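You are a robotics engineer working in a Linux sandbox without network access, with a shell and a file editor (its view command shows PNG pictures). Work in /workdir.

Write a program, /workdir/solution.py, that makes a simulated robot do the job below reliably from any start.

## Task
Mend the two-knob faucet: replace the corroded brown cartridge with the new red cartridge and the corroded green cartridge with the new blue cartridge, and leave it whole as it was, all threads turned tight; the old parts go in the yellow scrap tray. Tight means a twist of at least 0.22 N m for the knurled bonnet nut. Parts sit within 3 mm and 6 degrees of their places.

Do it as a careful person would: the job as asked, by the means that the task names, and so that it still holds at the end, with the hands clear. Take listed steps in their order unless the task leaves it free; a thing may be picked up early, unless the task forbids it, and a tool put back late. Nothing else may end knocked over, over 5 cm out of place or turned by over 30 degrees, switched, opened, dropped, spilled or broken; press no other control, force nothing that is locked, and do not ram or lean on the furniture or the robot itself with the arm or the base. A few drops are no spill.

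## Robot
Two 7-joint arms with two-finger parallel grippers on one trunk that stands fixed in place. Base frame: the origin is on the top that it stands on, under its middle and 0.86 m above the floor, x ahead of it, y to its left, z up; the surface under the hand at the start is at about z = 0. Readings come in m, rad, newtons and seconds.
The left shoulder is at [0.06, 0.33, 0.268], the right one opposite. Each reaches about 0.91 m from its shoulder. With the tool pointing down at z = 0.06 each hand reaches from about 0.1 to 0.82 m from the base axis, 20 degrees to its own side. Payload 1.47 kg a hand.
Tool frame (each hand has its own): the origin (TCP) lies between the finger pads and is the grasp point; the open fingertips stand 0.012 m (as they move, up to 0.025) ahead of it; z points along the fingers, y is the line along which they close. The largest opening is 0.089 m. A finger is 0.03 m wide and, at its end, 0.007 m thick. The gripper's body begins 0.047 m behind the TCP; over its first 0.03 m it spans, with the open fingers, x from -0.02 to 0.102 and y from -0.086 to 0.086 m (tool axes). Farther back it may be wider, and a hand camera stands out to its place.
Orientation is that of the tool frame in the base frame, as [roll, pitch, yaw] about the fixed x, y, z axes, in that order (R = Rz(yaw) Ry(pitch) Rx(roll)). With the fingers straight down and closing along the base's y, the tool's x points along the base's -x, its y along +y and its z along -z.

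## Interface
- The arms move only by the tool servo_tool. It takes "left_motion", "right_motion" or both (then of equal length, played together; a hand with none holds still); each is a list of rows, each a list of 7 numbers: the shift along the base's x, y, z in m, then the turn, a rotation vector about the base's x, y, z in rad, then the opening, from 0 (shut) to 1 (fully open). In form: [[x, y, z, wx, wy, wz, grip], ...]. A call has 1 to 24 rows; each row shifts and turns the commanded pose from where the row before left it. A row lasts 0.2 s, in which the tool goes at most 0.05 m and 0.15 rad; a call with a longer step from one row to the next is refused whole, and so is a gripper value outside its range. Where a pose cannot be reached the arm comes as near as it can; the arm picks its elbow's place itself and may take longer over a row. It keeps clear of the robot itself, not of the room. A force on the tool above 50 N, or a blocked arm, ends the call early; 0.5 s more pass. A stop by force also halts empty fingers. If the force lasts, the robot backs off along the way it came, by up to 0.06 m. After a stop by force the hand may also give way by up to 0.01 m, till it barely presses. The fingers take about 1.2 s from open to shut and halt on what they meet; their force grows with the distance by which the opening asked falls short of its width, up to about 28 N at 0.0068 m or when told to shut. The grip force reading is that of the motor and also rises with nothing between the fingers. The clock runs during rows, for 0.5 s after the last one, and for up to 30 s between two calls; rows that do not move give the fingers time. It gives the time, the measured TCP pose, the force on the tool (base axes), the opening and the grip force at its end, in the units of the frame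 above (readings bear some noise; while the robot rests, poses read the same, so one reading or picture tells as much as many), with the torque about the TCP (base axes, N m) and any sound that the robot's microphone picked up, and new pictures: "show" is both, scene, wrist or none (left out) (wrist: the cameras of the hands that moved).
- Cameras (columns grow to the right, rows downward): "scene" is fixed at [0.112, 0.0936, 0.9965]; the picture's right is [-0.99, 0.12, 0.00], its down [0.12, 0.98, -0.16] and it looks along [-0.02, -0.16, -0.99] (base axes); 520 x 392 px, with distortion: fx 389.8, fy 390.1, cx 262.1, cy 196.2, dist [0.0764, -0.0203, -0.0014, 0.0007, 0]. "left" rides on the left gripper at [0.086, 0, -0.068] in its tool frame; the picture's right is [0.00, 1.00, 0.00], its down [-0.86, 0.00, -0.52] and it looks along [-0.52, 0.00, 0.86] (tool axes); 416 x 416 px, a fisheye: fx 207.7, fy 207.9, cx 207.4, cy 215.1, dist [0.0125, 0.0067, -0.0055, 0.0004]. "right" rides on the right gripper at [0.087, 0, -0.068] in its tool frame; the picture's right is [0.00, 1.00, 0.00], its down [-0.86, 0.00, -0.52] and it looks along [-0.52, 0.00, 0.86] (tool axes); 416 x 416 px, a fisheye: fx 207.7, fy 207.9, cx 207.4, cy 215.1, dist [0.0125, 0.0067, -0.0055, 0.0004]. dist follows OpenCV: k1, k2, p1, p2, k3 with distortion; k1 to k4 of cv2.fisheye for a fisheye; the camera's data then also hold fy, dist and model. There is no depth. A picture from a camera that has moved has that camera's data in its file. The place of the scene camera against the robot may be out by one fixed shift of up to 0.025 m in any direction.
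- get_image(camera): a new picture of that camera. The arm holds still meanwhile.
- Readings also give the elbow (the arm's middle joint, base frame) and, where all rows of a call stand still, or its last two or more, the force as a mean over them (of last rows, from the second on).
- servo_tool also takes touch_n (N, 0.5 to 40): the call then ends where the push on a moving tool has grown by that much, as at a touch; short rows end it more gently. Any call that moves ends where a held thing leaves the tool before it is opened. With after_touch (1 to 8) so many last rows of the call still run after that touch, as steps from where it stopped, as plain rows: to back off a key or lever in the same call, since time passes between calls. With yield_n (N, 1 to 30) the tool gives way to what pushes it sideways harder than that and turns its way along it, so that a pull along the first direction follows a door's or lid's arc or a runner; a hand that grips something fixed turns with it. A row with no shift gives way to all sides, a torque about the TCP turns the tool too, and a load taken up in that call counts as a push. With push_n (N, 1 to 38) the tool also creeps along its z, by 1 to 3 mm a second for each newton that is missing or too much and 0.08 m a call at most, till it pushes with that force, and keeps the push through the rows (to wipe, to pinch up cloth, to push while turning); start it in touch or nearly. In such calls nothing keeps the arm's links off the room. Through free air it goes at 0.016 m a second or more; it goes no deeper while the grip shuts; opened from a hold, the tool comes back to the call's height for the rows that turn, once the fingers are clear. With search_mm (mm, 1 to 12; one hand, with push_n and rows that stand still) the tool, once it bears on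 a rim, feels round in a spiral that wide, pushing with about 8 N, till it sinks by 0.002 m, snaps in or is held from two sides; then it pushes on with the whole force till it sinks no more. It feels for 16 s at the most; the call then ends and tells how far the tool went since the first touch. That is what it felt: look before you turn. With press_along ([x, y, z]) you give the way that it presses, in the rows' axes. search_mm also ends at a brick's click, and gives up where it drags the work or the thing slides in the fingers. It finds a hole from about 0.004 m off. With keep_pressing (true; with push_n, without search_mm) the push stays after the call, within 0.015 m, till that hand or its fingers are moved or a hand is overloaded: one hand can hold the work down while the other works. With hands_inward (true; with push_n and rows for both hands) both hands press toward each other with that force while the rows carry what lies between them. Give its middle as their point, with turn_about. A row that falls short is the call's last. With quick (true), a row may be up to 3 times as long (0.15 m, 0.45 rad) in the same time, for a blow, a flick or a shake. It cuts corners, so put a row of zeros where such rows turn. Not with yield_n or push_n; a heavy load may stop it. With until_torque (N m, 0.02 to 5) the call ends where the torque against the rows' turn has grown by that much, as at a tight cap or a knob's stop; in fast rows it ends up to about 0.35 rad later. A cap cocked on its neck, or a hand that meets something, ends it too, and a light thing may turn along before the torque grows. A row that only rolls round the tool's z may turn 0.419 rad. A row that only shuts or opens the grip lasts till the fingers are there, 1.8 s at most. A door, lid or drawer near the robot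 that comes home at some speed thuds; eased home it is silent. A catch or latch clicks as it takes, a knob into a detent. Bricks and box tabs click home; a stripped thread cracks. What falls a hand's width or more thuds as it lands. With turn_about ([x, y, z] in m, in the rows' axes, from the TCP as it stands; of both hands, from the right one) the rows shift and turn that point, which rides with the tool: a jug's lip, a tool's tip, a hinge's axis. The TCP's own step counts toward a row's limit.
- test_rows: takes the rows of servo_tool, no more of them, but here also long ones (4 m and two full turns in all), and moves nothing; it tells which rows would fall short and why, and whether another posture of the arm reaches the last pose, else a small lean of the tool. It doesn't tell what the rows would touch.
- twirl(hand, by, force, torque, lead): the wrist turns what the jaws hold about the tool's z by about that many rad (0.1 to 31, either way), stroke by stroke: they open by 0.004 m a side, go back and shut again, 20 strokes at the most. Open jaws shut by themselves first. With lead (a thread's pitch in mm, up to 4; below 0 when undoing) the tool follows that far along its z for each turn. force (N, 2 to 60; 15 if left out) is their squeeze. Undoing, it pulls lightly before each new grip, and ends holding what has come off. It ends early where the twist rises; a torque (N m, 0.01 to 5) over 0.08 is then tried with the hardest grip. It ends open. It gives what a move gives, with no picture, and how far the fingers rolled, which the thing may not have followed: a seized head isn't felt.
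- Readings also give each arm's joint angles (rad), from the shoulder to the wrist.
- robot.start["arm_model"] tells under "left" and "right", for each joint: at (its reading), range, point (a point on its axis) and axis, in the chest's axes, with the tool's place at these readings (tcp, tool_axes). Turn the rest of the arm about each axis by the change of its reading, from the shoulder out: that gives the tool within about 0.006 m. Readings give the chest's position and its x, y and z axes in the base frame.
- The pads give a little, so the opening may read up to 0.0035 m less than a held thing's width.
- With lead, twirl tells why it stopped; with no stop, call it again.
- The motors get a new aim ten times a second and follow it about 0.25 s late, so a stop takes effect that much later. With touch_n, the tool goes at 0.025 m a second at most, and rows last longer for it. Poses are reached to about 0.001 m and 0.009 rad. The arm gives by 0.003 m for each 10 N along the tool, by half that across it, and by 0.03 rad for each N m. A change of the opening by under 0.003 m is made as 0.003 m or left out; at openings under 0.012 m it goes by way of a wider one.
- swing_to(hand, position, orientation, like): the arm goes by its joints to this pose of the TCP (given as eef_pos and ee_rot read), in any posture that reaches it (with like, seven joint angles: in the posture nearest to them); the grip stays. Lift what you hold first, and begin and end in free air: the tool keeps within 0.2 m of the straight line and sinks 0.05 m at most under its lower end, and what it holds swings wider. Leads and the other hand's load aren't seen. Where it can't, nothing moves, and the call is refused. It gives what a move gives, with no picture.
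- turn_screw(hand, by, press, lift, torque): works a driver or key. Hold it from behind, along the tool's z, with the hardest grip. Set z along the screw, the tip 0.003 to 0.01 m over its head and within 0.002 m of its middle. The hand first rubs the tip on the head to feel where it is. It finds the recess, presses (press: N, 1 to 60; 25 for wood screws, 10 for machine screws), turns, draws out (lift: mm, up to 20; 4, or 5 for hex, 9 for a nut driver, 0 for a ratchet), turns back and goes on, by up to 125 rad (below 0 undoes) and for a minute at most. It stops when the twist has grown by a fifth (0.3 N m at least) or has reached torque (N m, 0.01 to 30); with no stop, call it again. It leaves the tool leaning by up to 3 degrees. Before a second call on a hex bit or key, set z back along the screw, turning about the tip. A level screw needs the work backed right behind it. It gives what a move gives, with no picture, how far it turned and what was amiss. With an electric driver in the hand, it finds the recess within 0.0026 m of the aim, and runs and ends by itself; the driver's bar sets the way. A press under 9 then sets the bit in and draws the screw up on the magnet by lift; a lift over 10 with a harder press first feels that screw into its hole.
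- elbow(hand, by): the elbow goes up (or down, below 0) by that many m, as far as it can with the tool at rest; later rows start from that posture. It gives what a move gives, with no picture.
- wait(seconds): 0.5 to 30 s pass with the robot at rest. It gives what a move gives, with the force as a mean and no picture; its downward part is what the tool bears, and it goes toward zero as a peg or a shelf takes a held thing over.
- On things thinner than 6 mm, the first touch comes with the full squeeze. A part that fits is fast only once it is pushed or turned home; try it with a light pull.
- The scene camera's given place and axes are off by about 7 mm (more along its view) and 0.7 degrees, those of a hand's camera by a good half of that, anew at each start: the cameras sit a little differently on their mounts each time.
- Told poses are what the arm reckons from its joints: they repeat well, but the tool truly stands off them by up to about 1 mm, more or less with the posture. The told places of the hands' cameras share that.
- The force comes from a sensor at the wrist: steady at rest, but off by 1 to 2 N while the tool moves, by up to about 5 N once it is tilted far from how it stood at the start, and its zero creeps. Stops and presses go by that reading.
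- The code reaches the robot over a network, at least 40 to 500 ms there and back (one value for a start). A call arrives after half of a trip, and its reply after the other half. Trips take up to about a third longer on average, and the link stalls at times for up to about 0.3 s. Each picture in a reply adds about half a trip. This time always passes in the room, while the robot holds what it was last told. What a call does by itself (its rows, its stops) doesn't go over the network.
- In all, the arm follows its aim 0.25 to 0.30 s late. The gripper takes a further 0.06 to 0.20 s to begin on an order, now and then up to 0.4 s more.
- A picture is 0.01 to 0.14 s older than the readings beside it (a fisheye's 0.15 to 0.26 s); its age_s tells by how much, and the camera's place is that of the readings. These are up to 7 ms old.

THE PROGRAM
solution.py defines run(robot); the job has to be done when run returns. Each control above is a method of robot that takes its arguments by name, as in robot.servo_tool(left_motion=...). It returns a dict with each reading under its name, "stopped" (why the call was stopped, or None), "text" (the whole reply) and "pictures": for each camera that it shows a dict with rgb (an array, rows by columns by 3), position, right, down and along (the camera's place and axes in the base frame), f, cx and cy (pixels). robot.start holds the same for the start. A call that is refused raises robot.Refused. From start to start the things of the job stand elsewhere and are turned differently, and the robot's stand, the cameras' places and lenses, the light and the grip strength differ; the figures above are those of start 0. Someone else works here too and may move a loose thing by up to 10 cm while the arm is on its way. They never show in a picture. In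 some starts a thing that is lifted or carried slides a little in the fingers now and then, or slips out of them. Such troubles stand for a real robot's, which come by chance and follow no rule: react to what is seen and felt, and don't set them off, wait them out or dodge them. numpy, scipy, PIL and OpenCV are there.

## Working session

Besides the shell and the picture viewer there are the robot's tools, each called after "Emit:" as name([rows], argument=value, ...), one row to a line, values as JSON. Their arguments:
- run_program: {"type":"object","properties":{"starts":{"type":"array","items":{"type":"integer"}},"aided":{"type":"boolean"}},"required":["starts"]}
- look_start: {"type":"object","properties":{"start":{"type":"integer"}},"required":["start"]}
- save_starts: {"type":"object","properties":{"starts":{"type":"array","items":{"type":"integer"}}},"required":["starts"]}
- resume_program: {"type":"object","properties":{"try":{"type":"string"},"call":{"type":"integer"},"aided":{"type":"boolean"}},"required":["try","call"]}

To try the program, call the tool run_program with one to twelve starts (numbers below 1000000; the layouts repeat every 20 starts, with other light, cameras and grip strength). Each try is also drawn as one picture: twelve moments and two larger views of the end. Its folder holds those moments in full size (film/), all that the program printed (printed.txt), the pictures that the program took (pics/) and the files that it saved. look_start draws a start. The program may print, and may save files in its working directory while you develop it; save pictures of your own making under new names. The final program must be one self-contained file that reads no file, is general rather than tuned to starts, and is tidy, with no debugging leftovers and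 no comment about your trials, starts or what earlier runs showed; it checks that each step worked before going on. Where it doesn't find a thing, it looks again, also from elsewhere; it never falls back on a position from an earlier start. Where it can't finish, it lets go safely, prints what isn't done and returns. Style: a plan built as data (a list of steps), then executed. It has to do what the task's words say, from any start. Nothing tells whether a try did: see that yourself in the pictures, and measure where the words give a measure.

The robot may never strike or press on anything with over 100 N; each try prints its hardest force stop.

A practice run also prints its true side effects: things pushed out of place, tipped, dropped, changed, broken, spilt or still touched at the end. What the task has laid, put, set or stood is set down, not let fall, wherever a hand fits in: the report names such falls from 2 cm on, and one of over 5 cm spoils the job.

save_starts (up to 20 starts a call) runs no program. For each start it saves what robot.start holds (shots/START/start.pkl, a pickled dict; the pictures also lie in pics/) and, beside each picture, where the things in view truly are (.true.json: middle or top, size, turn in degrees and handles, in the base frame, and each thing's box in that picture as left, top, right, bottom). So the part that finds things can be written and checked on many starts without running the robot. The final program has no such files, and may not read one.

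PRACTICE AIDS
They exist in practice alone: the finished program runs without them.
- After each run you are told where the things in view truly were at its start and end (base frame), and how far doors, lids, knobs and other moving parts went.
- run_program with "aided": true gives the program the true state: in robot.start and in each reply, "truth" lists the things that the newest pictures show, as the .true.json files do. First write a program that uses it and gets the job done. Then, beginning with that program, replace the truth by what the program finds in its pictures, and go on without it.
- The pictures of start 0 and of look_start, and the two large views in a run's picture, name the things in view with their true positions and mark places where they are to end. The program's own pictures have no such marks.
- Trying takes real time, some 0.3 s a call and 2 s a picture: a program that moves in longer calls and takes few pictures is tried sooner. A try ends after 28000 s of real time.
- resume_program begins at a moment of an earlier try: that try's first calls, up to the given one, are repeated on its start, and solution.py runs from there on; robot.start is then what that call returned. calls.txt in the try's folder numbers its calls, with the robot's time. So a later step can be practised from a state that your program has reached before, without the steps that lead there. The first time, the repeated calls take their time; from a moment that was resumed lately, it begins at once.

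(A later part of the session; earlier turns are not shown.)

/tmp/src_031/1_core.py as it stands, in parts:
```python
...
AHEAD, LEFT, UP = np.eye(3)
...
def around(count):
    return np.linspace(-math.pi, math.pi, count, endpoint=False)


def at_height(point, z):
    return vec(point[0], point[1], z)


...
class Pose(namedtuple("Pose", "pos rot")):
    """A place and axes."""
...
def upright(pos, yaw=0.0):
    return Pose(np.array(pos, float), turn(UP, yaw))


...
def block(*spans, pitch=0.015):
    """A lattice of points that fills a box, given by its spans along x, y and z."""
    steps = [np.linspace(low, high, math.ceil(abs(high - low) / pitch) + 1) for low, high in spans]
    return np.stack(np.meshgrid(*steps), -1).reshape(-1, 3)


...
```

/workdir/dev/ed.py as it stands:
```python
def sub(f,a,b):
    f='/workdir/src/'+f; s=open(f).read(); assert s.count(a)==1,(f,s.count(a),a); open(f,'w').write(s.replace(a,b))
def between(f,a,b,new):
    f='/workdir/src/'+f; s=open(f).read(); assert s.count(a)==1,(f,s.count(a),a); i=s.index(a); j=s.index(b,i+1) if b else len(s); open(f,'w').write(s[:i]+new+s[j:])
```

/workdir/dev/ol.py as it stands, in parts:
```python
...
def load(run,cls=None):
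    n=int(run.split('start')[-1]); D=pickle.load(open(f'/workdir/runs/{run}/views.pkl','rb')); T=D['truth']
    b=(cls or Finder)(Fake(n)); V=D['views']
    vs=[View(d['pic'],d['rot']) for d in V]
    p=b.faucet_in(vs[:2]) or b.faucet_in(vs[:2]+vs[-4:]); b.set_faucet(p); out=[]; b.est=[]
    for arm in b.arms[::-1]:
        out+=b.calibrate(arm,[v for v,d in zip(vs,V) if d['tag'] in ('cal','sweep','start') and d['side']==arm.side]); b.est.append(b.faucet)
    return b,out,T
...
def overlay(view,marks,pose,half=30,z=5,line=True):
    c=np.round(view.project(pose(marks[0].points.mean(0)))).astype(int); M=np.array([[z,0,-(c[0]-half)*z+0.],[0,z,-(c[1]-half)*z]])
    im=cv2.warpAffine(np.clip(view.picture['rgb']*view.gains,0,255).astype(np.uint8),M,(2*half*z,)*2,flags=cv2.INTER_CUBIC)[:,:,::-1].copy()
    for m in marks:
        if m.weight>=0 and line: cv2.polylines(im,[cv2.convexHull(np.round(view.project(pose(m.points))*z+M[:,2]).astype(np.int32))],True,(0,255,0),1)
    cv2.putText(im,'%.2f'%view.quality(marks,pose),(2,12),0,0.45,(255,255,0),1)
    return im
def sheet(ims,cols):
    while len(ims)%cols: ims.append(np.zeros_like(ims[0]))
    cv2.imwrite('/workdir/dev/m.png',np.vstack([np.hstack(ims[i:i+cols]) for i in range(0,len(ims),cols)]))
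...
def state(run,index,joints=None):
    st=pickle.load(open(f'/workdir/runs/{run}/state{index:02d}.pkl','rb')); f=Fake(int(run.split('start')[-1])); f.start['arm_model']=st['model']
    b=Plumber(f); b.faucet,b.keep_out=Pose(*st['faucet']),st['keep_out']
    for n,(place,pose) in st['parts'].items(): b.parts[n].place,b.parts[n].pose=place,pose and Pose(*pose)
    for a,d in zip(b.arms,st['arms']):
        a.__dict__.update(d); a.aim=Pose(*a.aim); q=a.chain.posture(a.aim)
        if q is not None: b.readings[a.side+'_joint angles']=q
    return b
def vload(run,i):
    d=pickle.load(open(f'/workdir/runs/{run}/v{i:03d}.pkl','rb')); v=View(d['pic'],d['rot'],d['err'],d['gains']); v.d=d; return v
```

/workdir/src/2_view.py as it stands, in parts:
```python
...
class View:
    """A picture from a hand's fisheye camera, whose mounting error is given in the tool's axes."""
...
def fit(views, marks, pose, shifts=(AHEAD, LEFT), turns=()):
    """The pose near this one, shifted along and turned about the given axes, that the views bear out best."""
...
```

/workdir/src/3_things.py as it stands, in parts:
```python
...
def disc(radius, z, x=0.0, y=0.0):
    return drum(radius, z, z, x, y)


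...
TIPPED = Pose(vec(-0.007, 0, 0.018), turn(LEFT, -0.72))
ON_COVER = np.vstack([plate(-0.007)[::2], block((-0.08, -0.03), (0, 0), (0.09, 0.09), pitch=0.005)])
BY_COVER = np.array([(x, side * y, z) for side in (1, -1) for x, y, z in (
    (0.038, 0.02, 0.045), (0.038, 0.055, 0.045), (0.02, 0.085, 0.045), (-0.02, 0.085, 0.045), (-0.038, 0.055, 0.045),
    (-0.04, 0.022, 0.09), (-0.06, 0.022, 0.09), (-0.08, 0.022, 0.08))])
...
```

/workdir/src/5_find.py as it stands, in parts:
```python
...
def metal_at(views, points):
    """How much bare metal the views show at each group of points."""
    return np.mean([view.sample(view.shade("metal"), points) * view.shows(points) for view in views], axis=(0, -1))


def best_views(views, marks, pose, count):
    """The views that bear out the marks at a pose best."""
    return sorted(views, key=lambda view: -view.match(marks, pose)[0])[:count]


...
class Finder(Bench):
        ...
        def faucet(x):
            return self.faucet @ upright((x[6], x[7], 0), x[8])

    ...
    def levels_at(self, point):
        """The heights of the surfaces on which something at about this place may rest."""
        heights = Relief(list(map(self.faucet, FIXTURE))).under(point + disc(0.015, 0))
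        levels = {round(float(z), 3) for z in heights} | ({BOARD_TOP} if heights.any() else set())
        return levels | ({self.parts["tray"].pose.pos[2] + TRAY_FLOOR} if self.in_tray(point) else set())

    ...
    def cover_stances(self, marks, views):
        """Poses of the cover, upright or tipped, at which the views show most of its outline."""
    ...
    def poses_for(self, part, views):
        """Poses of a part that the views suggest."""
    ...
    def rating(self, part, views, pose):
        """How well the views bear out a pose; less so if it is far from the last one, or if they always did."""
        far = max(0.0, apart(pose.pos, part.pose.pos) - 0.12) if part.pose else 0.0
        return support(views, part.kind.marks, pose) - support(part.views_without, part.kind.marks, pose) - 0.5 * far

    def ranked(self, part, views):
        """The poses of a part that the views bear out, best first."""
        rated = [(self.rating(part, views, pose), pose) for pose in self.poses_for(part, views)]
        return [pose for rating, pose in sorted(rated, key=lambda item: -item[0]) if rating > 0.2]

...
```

```bash
cd /workdir && cat >> dev/ol.py <<'EOF'
def without(b,run):
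    W=[]
    for pic,tool,g,o,ax in pickle.load(open(f'/workdir/runs/{run}/state01.pkl','rb'))['without']:
        W.append(View(pic,tool,gains=g)); W[-1].origin,W[-1].axes=o,ax
    for p in b.parts.values():
        if 'red c' not in p.name and 'blue c' not in p.name and p.name!='tray': p.views_without=W
EOF
cat > /tmp/t.py <<'EOF'
exec(open('/workdir/dev/ol.py').read())
ims=[]
for run,st,true,sets in (('031_start45',6,(0.074,-0.132),[(47,49)]),('031_start47',6,(0.072,-0.132),[(49,51),(52,59),(66,73),(60,62)]),('031_start50',6,(0.101,-0.101),[(41,43),(47,54),(58,65),(55,57)]),
     ('031_start53',14,(0.304,-0.209),[(94,96),(97,104),(114,121),(105,107),(125,127),(128,130)]),('029_start41',14,(0.31,-0.225),[(16,18)])):
    b=state(run,st); without(b,run); c=b.parts['cover']; c.place=None; c.pose=upright((*true,0))
    for a,z in sets:
        vs=[vload(run,i) for i in range(a,z+1)]; t=time.time(); R=b.ranked(c,vs)
        print(run,a,z,'%.1fs'%(time.time()-t),[(round(b.rating(c,vs,p),2),np.round((p((-0.034,0,0.052))-(*true,0))*1e3),round(math.degrees(math.atan2(p.rot[1,1],p.rot[0,1]))-90),round(math.degrees(p.tilt))) for p in R])
        if run[-2:]=='53' and R and a in(94,125,128): ims+=[overlay(v,c.kind.marks,R[0],half=80,z=2) for v in vs]
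sheet(ims,3)
EOF
python3 /tmp/t.py | sed 's/array//g'
```

```text
031_start45 47 49 6.5s [(0.56, ([ 3.,  0., 61.]), 0, 11), (0.37, ([68., -0., 52.]), -180, 0)]
031_start47 49 51 6.9s [(0.6, ([ 2.,  1., 59.]), 0, 11), (0.31, ([94., 45., 35.]), -130, 15), (0.24, ([52., -8., 52.]), 51, 0)]
031_start47 52 59 7.9s [(0.35, ([95., 50., 41.]), -123, 18)]
031_start47 66 73 9.0s [(0.62, ([ 4., -0., 62.]), 0, 22), (0.21, ([99., 41., 39.]), -132, 24)]
031_start47 60 62 6.4s [(0.65, ([ 2., -0., 57.]), 0, 9), (0.49, ([69., -0., 47.]), -180, 9), (0.3, ([94., 46., 30.]), -129, 24)]
031_start50 41 43 7.0s [(0.36, ([ 1., -0., 52.]), 0, 0)]
031_start50 47 54 6.8s []
031_start50 58 65 8.6s [(0.33, ([ 1., -0., 52.]), 0, 0)]
031_start50 55 57 6.7s [(0.34, ([ 1.,  1., 52.]), 0, 0)]
031_start53 94 96 7.6s [(0.37, ([-1., -1., 51.]), 3, 34)]
031_start53 97 104 8.9s [(0.57, ([-0., -1., 52.]), 1, 24), (0.57, ([-0., -0., 52.]), 1, 22)]
031_start53 114 121 8.2s [(0.27, ([15.,  4., 39.]), -1, 12)]
031_start53 105 107 6.1s [(0.5, ([-2.,  2., 53.]), 4, 35)]
031_start53 125 127 5.9s [(0.25, ([29.,  2., 55.]), 2, 38)]
031_start53 128 130 6.4s [(0.6, ([-1., -1., 50.]), 3, 38), (0.6, ([-1., -1., 50.]), 3, 38)]Traceback (most recent call last):
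  File "/tmp/t.py", line 5, in <module>
    b=state(run,st); without(b,run); c=b.parts['cover']; c.place=None; c.pose=upright((*true,0))
                     ~~~~~~~^^^^^^^
  File "<string>", line 46, in without
KeyError: 'without'
```

View /workdir/dev/m.png

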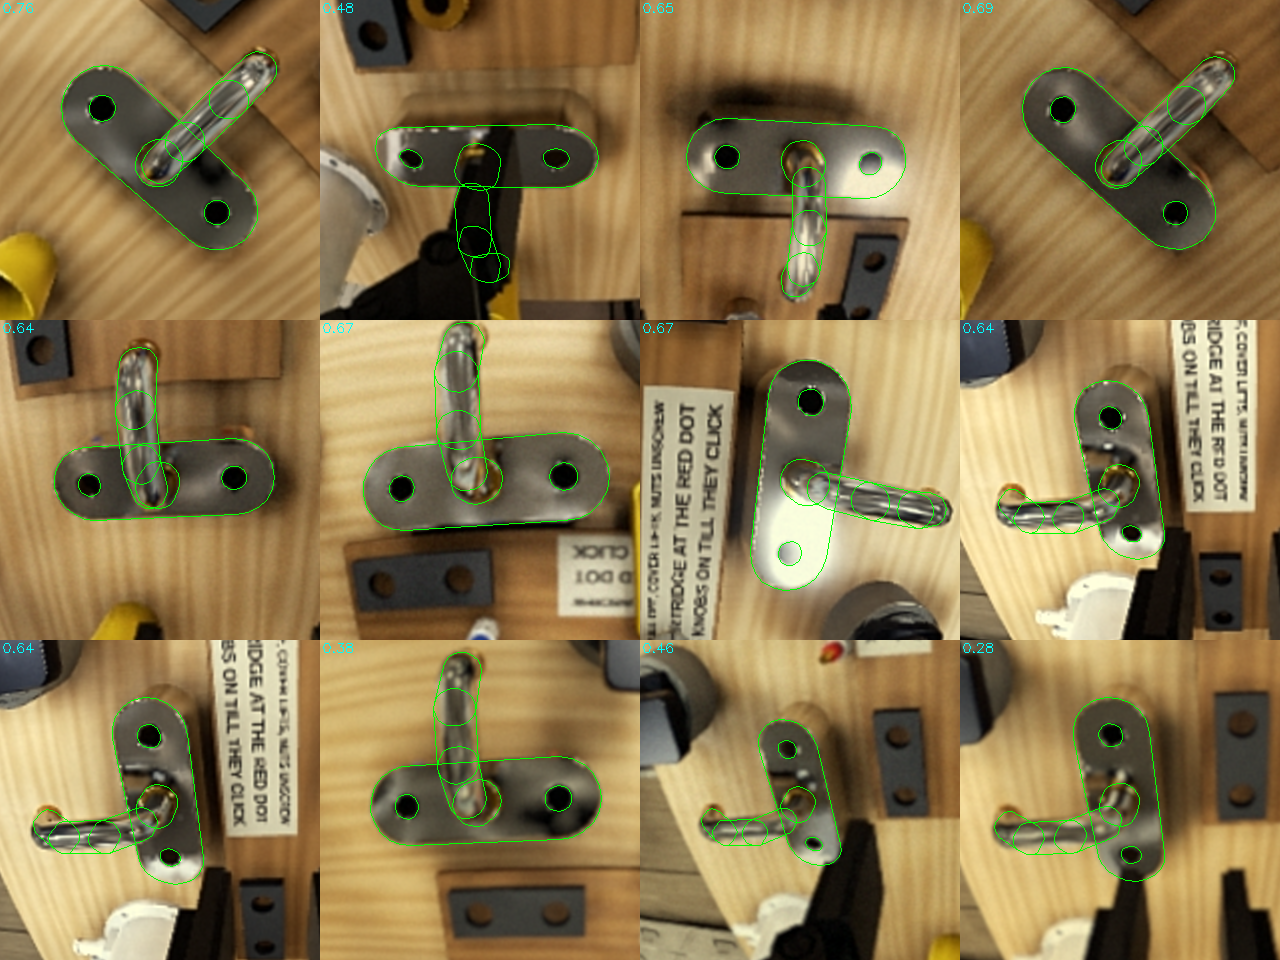

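```bash
cd /workdir && cat > /tmp/e.py <<'EOF'
exec(open('/workdir/dev/ed.py').read())
between('5_find.py','''    def cover_stances(self''','''    def poses_for(self''','''    def cover_stances(self, marks, views):
        """Poses of the cover, upright or tipped, at which the views show most of its outline."""
        grid = self.faucet(block((-0.3, 0.15), (-0.57, 0.45), (0.006, 0.006), pitch=0.009))
        grid = grid[metal_at(views, grid[:, None] + disc(0.022, 0.045)) > 0]
        for stance in (upright((0, 0, 0)), TIPPED) if len(grid) else ():
            turned = [upright((0, 0, 0), yaw) @ stance for yaw in around(24)]
            fits = np.array([metal_at(views, grid[:, None] + pose(ON_COVER))
                             - metal_at(views, grid[:, None] + pose(BY_COVER)) for pose in turned])
            for _ in range(3):
                which, where = np.unravel_index(fits.argmax(), fits.shape)
                fits[:, np.linalg.norm(grid - grid[where], axis=1) < 0.04] = -9
                pose = upright(grid[where]) @ turned[which]
                near = best_views(views, marks, pose, 4)
                pose = fit(near, marks, pose, 2 * np.eye(3), [UP])
                if stance is TIPPED:
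                    pose = fit(near, marks, pose, np.eye(3), [UP, pose.rot[:, 1]])
                else:
                    level = min(self.levels_at(pose.pos), key=lambda level: abs(level - pose.pos[2]))
                    pose = fit(near, marks, Pose(at_height(pose.pos, level), pose.rot), turns=[UP])
                if abs(pose.tilt - stance.tilt) < 0.25:
                    yield pose

''')
EOF
python3 /tmp/e.py; sed -i "s/,('029_start41',14,(0.31,-0.225),\[(16,18)\])//" /tmp/t.py;  python3 /tmp/t.py | sed 's/array//g'
```

```text
031_start45 47 49 5.3s [(0.56, ([ 0., -1., 52.]), 0, 0)]
031_start47 49 51 5.5s [(0.63, ([-0.,  1., 52.]), 0, 0), (0.26, ([95., 45., 52.]), -129, 0)]
031_start47 52 59 8.9s []
031_start47 66 73 8.3s [(0.71, ([-0., -1., 52.]), 0, 0), (0.27, ([101.,  43.,  64.]), -131, 0)]
031_start47 60 62 5.1s [(0.67, ([ 0., -0., 52.]), 0, 0), (0.26, ([95., 44., 52.]), -130, 0)]
031_start50 41 43 5.3s [(0.36, ([ 1., -0., 52.]), 0, 0)]
031_start50 47 54 6.8s []
031_start50 58 65 5.1s [(0.33, ([ 1., -0., 52.]), 0, 0)]
031_start50 55 57 4.3s [(0.34, ([ 1.,  1., 52.]), 0, 0)]
031_start53 94 96 5.4s [(0.37, ([-1., -2., 51.]), 3, 34)]
031_start53 97 104 7.0s [(0.47, ([ 0., -1., 64.]), 3, 0)]
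031_start53 114 121 7.3s [(0.6, ([-2., -1., 51.]), 3, 31), (0.36, ([-0., -1., 64.]), 4, 0)]
031_start53 105 107 5.0s [(0.5, ([-2.,  2., 53.]), 4, 35)]
031_start53 125 127 4.7s [(0.24, ([29.,  2., 54.]), 0, 36), (0.2, ([49., 17., 37.]), -107, 44)]
031_start53 128 130 4.4s [(0.6, ([-1., -1., 50.]), 3, 38), (0.45, ([-1., -0., 64.]), 2, 0)]
```

View /workdir/dev/m.png

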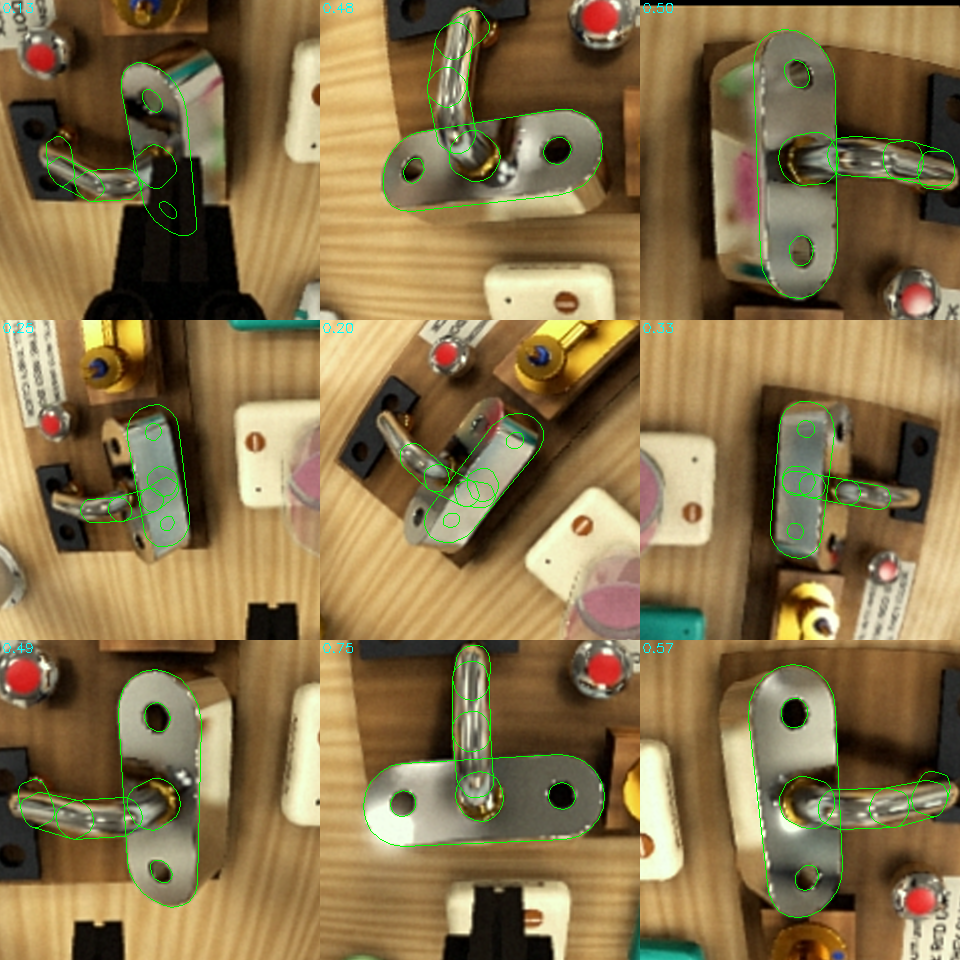

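```bash
cd /workdir && W=600 dev/L 031_start45 "'scrap', 'brown" | awk '/insert/{exit} 1' | grep -vE "view [0-9]+ $|test:" | sed -n '8,50p'; echo; W=900 dev/L 031_start45 "'scrap', 'green" | awk '/insert/{exit} 1' | grep -E "SLIDE|TROUBLE|push_n|touch_n|force|> pull|< locate|< confirm"
```

```text
  > take_hold brown cartridge 
     #407 r t581 1 [0.3075 -0.0399 0.1895] j7 -2.21 F [-0.1, -0.2, -0.7] Tz 0.02 g 0.0312 
     #409 r t583 5 [0.2871 0.07 0.1518] j7 -2.09 F [-0.5, -0.4, -0.3] Tz 0.01 g 0.0312 
    > lower_around right brown cartridge 
       #410 r t584 1 [0.2872 0.0697 0.152] j7 -2.09 F [-0.4, -0.3, -0.3] Tz 0.01 g 0.0312 
       #411 r t587 1 {'touch_n': 5} [0.2873 0.07 0.1071] j7 -2.11 F [-0.2, -0.6, -0.6] Tz 0.02 g 0.0312 
     #412 r t588 1 [0.2874 0.0698 0.1067] j7 -2.11 F [-0.4, -0.3, -0.4] Tz 0.02 g 0.0148 
  > draw right 
     #418 r SLIDE 0.034 13 [0.2874 0.0698 0.1067] -> [0.2866 0.0686 0.1142] g 0.0148 107:-6/1 110:-7/2 111:-8/2 114:-10/1 115:-13/1 114:-4/1
     #428 r SLIDE -0.0075 20 [0.2866 0.0686 0.1142] -> [0.2861 0.0696 0.1066] g 0.0148 112:-3/2 108:-3/2 107:-2/0 107:4/3 107:9/4 107:10/1 107:17/5 107:18/3 107:22/3 107:-0/1
     #429 r t604 1 [0.2861 0.0696 0.1065] j7 -2.10 F [-0.7, -0.5, -0.3] Tz 0.01 g 0.0308 
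     #430 r t606 3 [0.286 0.0695 0.1515] j7 -2.09 F [-0.6, -0.4, -0.7] Tz 0.01 g 0.0308 
     TROUBLE the brown cartridge does not come off
  > pull_off brown cartridge
    > sight_faucet 
       #432 r t607 3 [0.308 0.079 0.1903] j7 -2.12 F [-0.7, -0.1, -0.4] Tz 0.01 g 0.0308 
       #436 r t610 5 [0.3077 -0.0411 0.19 ] j7 -2.21 F [-0.5, -0.6, -0.6] Tz 0.02 g 0.0308 
    < sight_faucet [0.2866 0.019 0. ] yaw 0.008 ERR [0.6 0.] ty -90.0
    > hold_board right
       #439 r t612 1 [0.3075 -0.0406 0.1902] j7 -2.21 F [-0.8, -0.3, -0.4] Tz 0.01 g 0.0216 
       #441 r t618 24 [0.294 -0.0361 0.1654] j7 0.47 F [-0.1, -0.6, 0.3] Tz 0.02 g 0.0216 
       #442 r t621 13 [0.2866 -0.0338 0.1518] j7 1.76 F [0.3, -0.8, 0.2] Tz 0.04 g 0.0216 
       #443 r t622 1 [0.2866 -0.034 0.1223] j7 1.66 F [-0.2, -0.7, 0.2] Tz 0.01 g 0.0216 
     #444 l t624 1 [0.2602 0.5699 0.2996] j7 -1.67 F [-0.2, -0.2, -0.3] Tz 0.0 g 0.0304 
     #445 l t626 elbow 1 {'hand': 'left', 'by': 0.16560145009702798} [0.2605 0.5692 0.2992] j7 -2.44 F [-0.2, -0.1, -0.3] Tz 0.0 g 0.0304 
     #447 l t632 24 [0.283 0.1099 0.1674] j7 1.21 F [-0.3, 0.0, -0.2] Tz 0.01 g 0.0304 
     #448 l t633 3 [0.2848 0.0699 0.1519] j7 1.59 F [-0.1, -0.5, 0.0] Tz 0.0 g 0.0304 
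    > lower_around left brown cartridge 
       #449 l t634 1 [0.2849 0.0702 0.1521] j7 1.59 F [0.0, -0.2, 0.0] Tz 0.0 g 0.0304 
       #450 l t635 1 [0.2866 0.0693 0.152] j7 1.59 F [-0.1, -0.3, -0.2] Tz 0.0 g 0.0304 
       #451 l t636 1 [0.2859 0.0707 0.152] j7 1.59 F [-0.2, -0.2, -0.3] Tz 0.01 g 0.0304 
       #452 l t638 1 {'touch_n': 5} [0.2859 0.0707 0.1069] j7 1.60 F [-0.3, -0.3, -0.3] Tz 0.01 g 0.0304 
       #453 l t639 1 [0.2864 0.0698 0.1069] j7 1.59 F [-0.2, -0.2, -0.2] Tz 0.01 g 0.0304 
     #454 r t640 1 {'touch_n': 3} [0.2872 -0.0341 0.1125] j7 1.62 F [-0.2, -0.9, 1.7] Tz 0.04 g 0.0216 TOUCH 
     #455 r t643 6 {'push_n': 25, 'keep_pressing': True, 'press_along': [0, 0, -1]} [0.2892 -0.0334 0.1119] j7 1.61 F [-1.9, -6.2, 19.6] Tz 0.11 g 0.0224 
     #456 l t644 1 [0.2851 0.0697 0.107] j7 1.60 F [-3.5, 0.2, 0.4] Tz -0.01 g 0.0148 
    > draw left 
       #466 l SLIDE 0.034 42 [0.2851 0.0697 0.107] -> [0.2871 0.0671 0.1425] g 0.0148 107:-6/1 107:-13/3 110:-13/1 112:-15/1 114:-16/0 117:-16/1 124:-16/2 128:-14/2 130:-15/1 142:-0/0!the force[]
     #467 r t655 5 [0.2896 -0.1835 0.2123] j7 1.62 F [-0.1, 0.0, 0.2] Tz 0.02 g 0.0216 
   #469 r t661 24 [0.262 -0.5401 0.2947] j7 -1.31 F [-0.7, 0.2, -0.3] Tz 0.01 g 0.0216 
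   #470 r t662 3 [0.2596 -0.571 0.2998] j7 -1.61 F [-0.9, 0.0, -0.5] Tz 0.01 g 0.0216 
   #471 l t664 elbow 1 {'hand': 'left', 'by': 0.15084966287500168} [0.2867 0.0668 0.1379] j7 2.23 F [-0.3, -0.1, -0.4] Tz 0.0 g 0.0148 
   #473 l t666 6 [0.1891 0.0002 0.1451] j7 1.99 F [-0.3, 0.0, -0.5] Tz 0.0 g 0.0148 

       #679 r t950 1 {'touch_n': 5} [0.286 -0.0319 0.1068] j7 -2.30 F [-0.1, -0.2, 0.4] Tz 0.01 g 0.0308 
     #689 r SLIDE 0.034 13 [0.2865 -0.0312 0.1072] -> [0.2868 -0.0286 0.116] g 0.0148 107:-4/3 107:-10/4 112:-7/0 115:-8/1 115:-12/1 116:-16/1 116:-4/2
     #699 r SLIDE -0.0088 20 [0.2868 -0.0286 0.116] -> [0.2865 -0.0295 0.1069] g 0.0148 113:-4/1 110:-4/0 109:-1/1 109:5/4 109:10/2 108:14/4 108:18/3 107:18/2 107:23/3 107:0/1
     TROUBLE the green cartridge does not come off
  > pull_off green cartridge
       #722 r t1002 1 {'touch_n': 5} [0.2867 -0.0307 0.107] j7 1.69 F [-0.5, -0.2, 0.0] Tz 0.02 g 0.0308 
     #725 l t1006 1 {'touch_n': 3} [0.2883 0.0728 0.1114] j7 1.33 F [-0.3, 0.5, 1.6] Tz 0.0 g 0.022 TOUCH 
     #726 l t1008 6 {'push_n': 25, 'keep_pressing': True, 'press_along': [0, 0, -1]} [0.2903 0.0724 0.1112] j7 1.33 F [-0.8, 2.3, 21.4] Tz -0.19 g 0.0239 
       #749 r SLIDE 0.034 42 [0.2866 -0.0303 0.107] -> [0.2873 -0.0257 0.1414] g 0.008 107:-0/1!the held t[] 107:-5/1 107:-3/1!stopped in row 1 (left hand): the held t[] 108:-8/1 110:-12/1 112:-12/2 113:-15/1 116:-15/2 122:0/1!stopped in row 1 (right hand): the held [] 122:-2/1 123:-8/2 127:0/1!stopped in row 1 (left hand): the force [] 127:-0/1!stopped in row 1 (left hand): the held t[] 127:-6/1 130:-7/2 132:-9/1 133:-12/2 135:-14/4 137:-15/2 140:-15/0 143:-13/0 141:-5/2
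       TROUBLE the green cartridge slipped out of the fingers
     TROUBLE the green cartridge slipped out of the fingers
   TROUBLE the green cartridge slipped out of the fingers
       #770 l t1069 1 {'touch_n': 5} [0.2879 -0.0297 0.1067] j7 -2.13 F [-0.2, -0.6, 0.6] Tz 0.0 g 0.0312 
     #779 l SLIDE 0.034 13 [0.2881 -0.0312 0.1071] -> [0.2884 -0.0302 0.1183] g 0.02 107:-3/3 109:-5/2 111:-7/2 114:-7/2 117:-8/1 118:-12/1 119:-15/0 118:-4/3
     #790 l SLIDE -0.0112 20 [0.2884 -0.0302 0.1183] -> [0.288 -0.0316 0.1047] g 0.02 116:-3/2 114:-3/4 111:-1/2 111:7/3 111:10/3 111:13/3 110:17/3 109:19/1 108:19/1 105:19/1 105:1/1
     TROUBLE the green cartridge does not come off
  > pull_off green cartridge
       #812 r t1122 1 {'touch_n': 5} [0.2879 -0.0299 0.107] j7 1.69 F [-0.8, -0.2, 0.1] Tz 0.01 g 0.0308 
     #813 l t1123 1 {'touch_n': 3} [0.2871 0.073 0.1122] j7 1.47 F [-0.5, 0.0, 1.7] Tz 0.0 g 0.0216 TOUCH 
     #814 l t1126 6 {'push_n': 25, 'keep_pressing': True, 'press_along': [0, 0, -1]} [0.2904 0.0726 0.1118] j7 1.46 F [-1.0, 4.9, 20.3] Tz -0.13 g 0.022 
       #829 r SLIDE 0.034 42 [0.2877 -0.0295 0.1075] -> [0.2862 -0.0308 0.1422] g 0.02 108:-6/1 108:-12/3 110:-14/2 113:-14/2 119:-5/2 123:-0/0 124:-0/0 128:-0/1 130:-0/1 132:-0/1 135:-1/1 137:-0/1 140:-0/0 142:-0/1
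  < confirm (True, 'q 0.75', '[0.163 0.009 0.023] tilt 0 ERR [-0.2 -1.3 0.] tt 0 ty 5.0')
     #840 r t1158 1 {'touch_n': 2.5} [0.1343 0.0185 0.0623] j7 1.28 F [-0.9, -0.1, 1.5] Tz 0.01 g 0.0196 TOUCH 
  < confirm (False, 'q 0.00', '[0.135 0.018 0.046] tilt 0 ERR [-2.5 0.3 -0.] tt 0 ty -6.0')
  < locate [0.137 0.018 0.046] tilt 0 ERR [-0. -0.1 0.] tt 0 ty -6.0
```

```bash
cd /workdir && W=260 dev/L 031_start43 "'scrap', 'green" | awk '/insert/{exit} 1' | grep -vE "view [0-9]+ $|test:" | sed -n '14,60p'; echo ...; W=260 dev/L 031_start43 "'fit_knob', 'red" | awk '/blue knob/{exit} 1' | grep -vE "view [0-9]+ $|test:" | sed -n '8,50p'; grep -n "force" runs/031_start43/log.txt | cut -c1-400; W=400 dev/L 031_start45 "'take_off', 'red knob" | grep -E "SLIDE|TROUBLE|push_n|< locate|#2[89][0-9]" | head -20
```

```text
       #584 l t804 1 [0.3385 0.0687 0.1524] j7 -2.40 F [0.3, 0.1, 0.7] Tz 0.01 g 0.0314 
       #585 l t805 1 [0.3386 0.0688 0.1525] j7 -2.40 F [0.2, 0.1, 0.6] Tz 0.01 g 0.0314 
       #586 l t808 1 {'touch_n': 5} [0.338 0.0681 0.1069] j7 -2.38 F [0.1, 0.3, 0.5] Tz 0.01 g 0.0314 
     #587 l t809 1 [0.3377 0.0684 0.1068] j7 -2.38 F [0.2, 0.8, 0.9] Tz -0.01 g 0.0149 
  > draw left 
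     #595 l SLIDE 0.034 13 [0.3377 0.0684 0.1068] -> [0.3383 0.07 0.1181] g 0.0149 108:-5/1 110:-4/0 112:-6/1 115:-7/2 117:-8/3 118:-12/0 119:-15/1 118:-4/1
     #605 l SLIDE -0.0113 20 [0.3383 0.07 0.1181] -> [0.3386 0.0689 0.1067] g 0.0149 116:-2/2 114:-2/2 111:-2/2 111:6/4 111:8/2 111:13/2 110:18/4 110:18/1 107:20/1 107:2/0
     #606 l t827 1 [0.3385 0.0689 0.1066] j7 -2.38 F [0.4, 0.3, 1.1] Tz 0.01 g 0.0307 
     #607 l t828 3 [0.3382 0.0684 0.152] j7 -2.39 F [0.2, 0.2, 0.6] Tz 0.01 g 0.0307 
     TROUBLE the green cartridge does not come off
  > pull_off green cartridge
    > sight_faucet 
       #609 l t830 5 [0.3567 0.1793 0.1898] j7 -2.64 F [0.3, 0.2, 0.9] Tz 0.01 g 0.0307 
       #613 l t833 6 [0.3577 0.0583 0.1896] j7 -2.41 F [0.1, 0.2, 0.5] Tz 0.01 g 0.0307 
    < sight_faucet [0.3376 0.1193 0. ] yaw 0.006 ERR [1.6 -0.7] ty -90.0
    > hold_board left
       #616 l t836 1 [0.3578 0.0588 0.1895] j7 -2.41 F [0.2, 0.2, 0.6] Tz 0.01 g 0.0215 
       #618 l t842 24 [0.3444 0.1307 0.1682] j7 0.01 F [0.1, 0.3, 0.8] Tz -0.01 g 0.0215 
       #619 l t845 14 [0.3362 0.1706 0.1535] j7 1.33 F [0.3, 0.0, 0.6] Tz -0.02 g 0.0215 
       #620 l t846 1 [0.3366 0.1712 0.1253] j7 1.26 F [0.3, 0.5, 0.6] Tz -0.01 g 0.0215 
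     #621 r t848 elbow 1 {'hand': 'right', 'by': 0.2689123401542206} [0.259 -0.5696 0.3 ] j7 -2.13 F [-1.2, 0.4, -0.7] Tz 0.0 g 0.0215 ['right hand out of reach, approached as far as the arm can: row 1']
     #623 r t854 24 [0.3307 0.0177 0.1682] j7 2.22 F [-1.4, 0.5, -0.5] Tz 0.0 g 0.0304 
     #624 r t855 3 [0.3366 0.0684 0.1523] j7 2.45 F [-1.2, 0.3, -0.7] Tz 0.0 g 0.0304 
    > lower_around right green cartridge 
       #625 r t856 1 [0.3367 0.0684 0.152] j7 2.45 F [-1.2, 0.3, -0.7] Tz 0.0 g 0.0304 
       #626 r t857 1 [0.338 0.0676 0.1521] j7 2.45 F [-1.2, 0.6, -0.7] Tz 0.0 g 0.0304 
       #627 r t858 1 [0.3375 0.0689 0.152] j7 2.44 F [-1.3, 0.4, -0.5] Tz 0.0 g 0.0304 
       #628 r t860 1 {'touch_n': 5} [0.3378 0.0682 0.1071] j7 2.39 F [-1.1, 0.4, -0.5] Tz -0.01 g 0.0304 
     #629 l t862 1 {'touch_n': 3} [0.3368 0.1713 0.113] j7 1.23 F [-0.2, 0.8, 2.1] Tz -0.02 g 0.0215 TOUCH 
     #630 l t864 6 {'push_n': 25, 'keep_pressing': True, 'press_along': [0, 0, -1]} [0.3398 0.1713 0.1128] j7 1.22 F [-3.6, 1.6, 21.5] Tz 0.0 g 0.0201 
     #631 r t866 1 [0.3374 0.0682 0.1073] j7 2.39 F [-2.5, 0.3, -0.6] Tz 0.07 g 0.0149 
    > draw right 
       #645 r SLIDE 0.034 42 [0.3374 0.0682 0.1073] -> [0.3368 0.0731 0.1421] g 0.0149 107:-6/3 108:-12/3 110:-12/1 113:-13/1 114:-16/1 117:-16/1 126:-0/2 126:-4/1 126:-8/2 133:-1/1 134:-1/1 138:-1/1 140:-1/1 142:-1/1
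     #646 l t880 5 [0.3368 0.3204 0.201] j7 1.09 F [0.4, -0.2, 0.6] Tz -0.02 g 0.0221 
   #648 l t886 24 [0.2663 0.5507 0.2961] j7 -1.76 F [0.1, 0.0, 0.7] Tz 0.01 g 0.0221 
   #649 l t887 3 [0.2601 0.5701 0.3014] j7 -2.00 F [0.3, 0.2, 0.8] Tz 0.01 g 0.0221 
   #651 r t890 10 [0.3589 0.3003 0.1513] j7 2.02 F [-0.8, 0.4, -0.9] Tz -0.01 g 0.0149 
  > confirm right tray
     view 63 HELD green cartridge [0.359 0.301 0.126] tilt 0 ERR [0.7 -0.5 -0.6] tt 5 ty -60.0
  < confirm (True, 'q 0.52', '[0.348 0.33 0.023] tilt 0 ERR [1.5 1.5 0.] tt 0 ty -90.0')
  > set_down right 
     #654 r t893 2 [0.3627 0.3109 0.1267] j7 1.98 F [-1.7, 0.8, 37.6] Tz -0.02 g 0.0152 
     #655 r t894 1 {'touch_n': 2.5} [0.3633 0.3125 0.1275] j7 1.97 F [-1.4, 0.5, 1.9] Tz -0.01 g 0.0149 TOUCH 
     TROUBLE the green cartridge did not come down on the surface
   TROUBLE the green cartridge did not come down on the surface
> back_off 
   #656 r t895 3 [0.3637 0.3117 0.1781] j7 2.00 F [-0.7, 0.5, -0.9] Tz -0.02 g 0.0149 
...
    < sight_faucet [0.3382 0.1206 0. ] yaw -0.013 ERR [1.2 -1.4] ty -91.0
    > pick red knob 
      > take_up red knob 
         #862 l t1183 6 [0.2412 0.0188 0.0847] j7 -2.10 F [-0.2, 0.6, 0.7] Tz 0.02 g 0.0564 
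        > confirm left red knob
        < confirm (True, 'q 0.70', '[0.244 0.02 0.028] tilt 0 ERR [-0.4 -0.6 0.] tt 0 ty 0.0')
        > lower_around left red knob 
           #865 l t1185 1 [0.2437 0.0205 0.085] j7 -2.11 F [0.1, 0.4, 0.8] Tz 0.02 g 0.0564 
           #866 l t1187 1 {'touch_n': 5} [0.2432 0.0214 0.0404] j7 -2.12 F [0.0, 0.0, 0.6] Tz 0.02 g 0.0564 
           #867 l t1188 1 [0.2434 0.0199 0.0396] j7 -2.09 F [-0.1, 0.2, 0.7] Tz 0.02 g 0.0564 
           #868 l t1189 1 [0.2435 0.0201 0.0406] j7 -2.12 F [0.2, 0.1, 0.8] Tz 0.01 g 0.0564 
         #869 l t1191 1 [0.2435 0.02 0.0405] j7 -2.12 F [0.1, 0.2, 0.8] Tz 0.01 g 0.0 
         TROUBLE the jaws did not close on the red knob
       TROUBLE the jaws did not close on the red knob
     TROUBLE the jaws did not close on the red knob
   TROUBLE the jaws did not close on the red knob
> back_off 
   #870 l t1193 8 [0.2428 0.0192 0.18 ] j7 -2.09 F [0.2, -0.1, 0.9] Tz 0.01 g 0.0 
> fit_knob red knob
  > bring red knob 
    > park red knob
      > locate red knob
         #872 l t1199 24 [0.2436 0.0192 0.174] j7 0.85 F [0.0, 0.2, 0.6] Tz 0.01 g 0.0 
         #873 l t1202 13 [0.2434 0.0192 0.1702] j7 2.37 F [0.3, 0.0, 0.6] Tz 0.01 g 0.0 
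         #877 l t1209 24 [0.2439 0.019 0.17 ] j7 -0.56 F [0.3, 0.1, 0.5] Tz 0.01 g 0.0 
         #878 l t1212 13 [0.2436 0.0192 0.1697] j7 -2.09 F [0.3, 0.1, 0.7] Tz 0.02 g 0.0 
         #882 l t1217 14 [0.2437 0.019 0.1702] j7 -0.56 F [0.3, 0.4, 0.8] Tz 0.01 g 0.0 
        > ranked red knob 
        < ranked [('0.76', '[0.318 -0.006 0.028] tilt 0 ERR [0.2 -1.2 -0.] tt 0 ty 10.0')]
         #886 l t1224 24 [0.3174 -0.0081 0.1699] j7 2.41 F [0.5, 0.0, 0.8] Tz 0.0 g 0.0 
         #887 l t1225 1 [0.3172 -0.0079 0.1697] j7 2.41 F [0.2, 0.1, 0.7] Tz 0.0 g 0.0 
         #891 l t1232 24 [0.3172 -0.0082 0.1693] j7 -0.64 F [0.2, -0.1, 0.6] Tz 0.02 g 0.0 
         #892 l t1235 13 [0.3175 -0.0081 0.17 ] j7 -2.25 F [0.3, 0.2, 1.0] Tz 0.01 g 0.0 
         #896 l t1240 14 [0.3174 -0.0083 0.1695] j7 -0.66 F [0.2, -0.1, 0.8] Tz 0.01 g 0.0 
        > ranked red knob 
        < ranked [('0.72', '[0.319 -0.006 0.028] tilt 0 ERR [1.2 -1.3 -0.] tt 0 ty 10.0')]
      < locate [0.319 -0.006 0.028] tilt 0 ERR [1.2 -1.3 -0.] tt 0 ty 10.0
    > sight_faucet 
       #900 l t1245 14 [0.3583 0.1781 0.1894] j7 -2.61 F [0.3, 0.1, 0.9] Tz 0.02 g 0.0 
       #904 l t1249 6 [0.356 0.0576 0.1892] j7 -2.40 F [0.4, -0.2, 1.0] Tz 0.02 g 0.0 
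    < sight_faucet [0.3384 0.1205 0. ] yaw -0.023 ERR [1.4 -0.5] ty -91.0
    > pick red knob 
      > take_up red knob 
143:       #187 r SLIDE 0.034 42 [0.3357 0.0697 0.1184] -> [0.34   0.0714 0.1524] g 0.0403 118:-6/2 119:-12/2 120:-15/2 123:-15/1!['heard: pop'] 124:-17/1 127:-17/1 129:-17/1 148:-1/0!stopped in row 1 (left hand): the force [] 148:-1/0 150:-1/0 152:-1/0
     #272 r t381 6 {'push_n': 25, 'keep_pressing': True, 'press_along': [0, 0, -1]} [0.2892 -0.0305 0.1177] j7 1.53 F [-5.5, -5.0, 21.8] Tz 0.04 g 0.026 
       #287 l SLIDE 0.034 42 [0.2854 0.0734 0.1188] -> [0.2861 0.0726 0.1537] g 0.0405 119:-6/2 119:-14/2 122:-14/2!['heard: pop'] 124:-16/2 126:-16/1 129:-17/1 135:-10/2 144:-1/0 144:-1/0 146:-1/0 149:-1/0 149:-1/0 151:-1/0 154:-1/0
     #288 r t397 5 [0.2877 -0.0709 0.1647] j7 1.57 F [0.3, -0.5, 0.6] Tz 0.04 g 0.022 the held thing left the tool 
     #290 r t403 24 [0.262 -0.5311 0.2922] j7 -1.56 F [-0.6, -0.2, 0.0] Tz 0.02 g 0.022 
     #291 r t404 3 [0.2596 -0.571 0.299] j7 -1.84 F [-0.2, -0.2, -0.3] Tz 0.01 g 0.022 
     #292 l t406 elbow 1 {'hand': 'left', 'by': 0.15550790859836477} [0.2866 0.0727 0.1534] j7 2.26 F [0.0, -0.3, -1.0] Tz 0.01 g 0.0405 
     #294 l t409 7 [0.2893 0.1907 0.0682] j7 1.97 F [-1.0, 1.1, 8.0] Tz -0.01 g 0.0 the held thing left the tool 
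     TROUBLE the red knob slipped out of the fingers
   TROUBLE the red knob slipped out of the fingers
   #295 l t410 6 [0.2878 0.1909 0.1084] j7 1.97 F [0.0, -0.1, -0.2] Tz -0.01 g 0.0 the held thing left the tool 
       #297 l t411 3 [0.2894 0.1914 0.1697] j7 1.94 F [-0.1, -0.3, -0.1] Tz 0.0 g 0.0 
    < locate [0.29 0.17 0.028] tilt 0 ERR [1. 1.8 -0.] tt 0 ty -103.0
    < locate [0.142 -0.132 0.052] tilt 0 ERR [67.7 0.4 0.] tt 0 ty -90.0
     #418 r SLIDE 0.034 13 [0.2874 0.0698 0.1067] -> [0.2866 0.0686 0.1142] g 0.0148 107:-6/1 110:-7/2 111:-8/2 114:-10/1 115:-13/1 114:-4/1
     #428 r SLIDE -0.0075 20 [0.2866 0.0686 0.1142] -> [0.2861 0.0696 0.1066] g 0.0148 112:-3/2 108:-3/2 107:-2/0 107:4/3 107:9/4 107:10/1 107:17/5 107:18/3 107:22/3 107:-0/1
     TROUBLE the brown cartridge does not come off
     #455 r t643 6 {'push_n': 25, 'keep_pressing': True, 'press_along': [0, 0, -1]} [0.2892 -0.0334 0.1119] j7 1.61 F [-1.9, -6.2, 19.6] Tz 0.11 g 0.0224 
       #466 l SLIDE 0.034 42 [0.2851 0.0697 0.107] -> [0.2871 0.0671 0.1425] g 0.0148 107:-6/1 107:-13/3 110:-13/1 112:-15/1 114:-16/0 117:-16/1 124:-16/2 128:-14/2 130:-15/1 142:-0/0!the force[]
     #508 l t724 3 {'push_n': 8, 'search_mm': 3} [0.2872 0.0705 0.1152] j7 -2.24 F [-0.6, 0.3, -0.2] Tz -0.01 g 0.0148 it sank and bears again, or is held from two sides ['the left tool went since the first touch: [-0.0003, -0.0008, -0.0125]']
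   #520 l SLIDE -0.0107 28 [0.2872 0.0705 0.1152] -> [0.2858 0.0707 0.1033] g 0.0148 115:5/3 115:11/4 113:9/1 111:9/0 108:9/0 108:13/2 108:20/4 108:23/4 106:24/3 105:26/2 103:28/2 103:1/1
```

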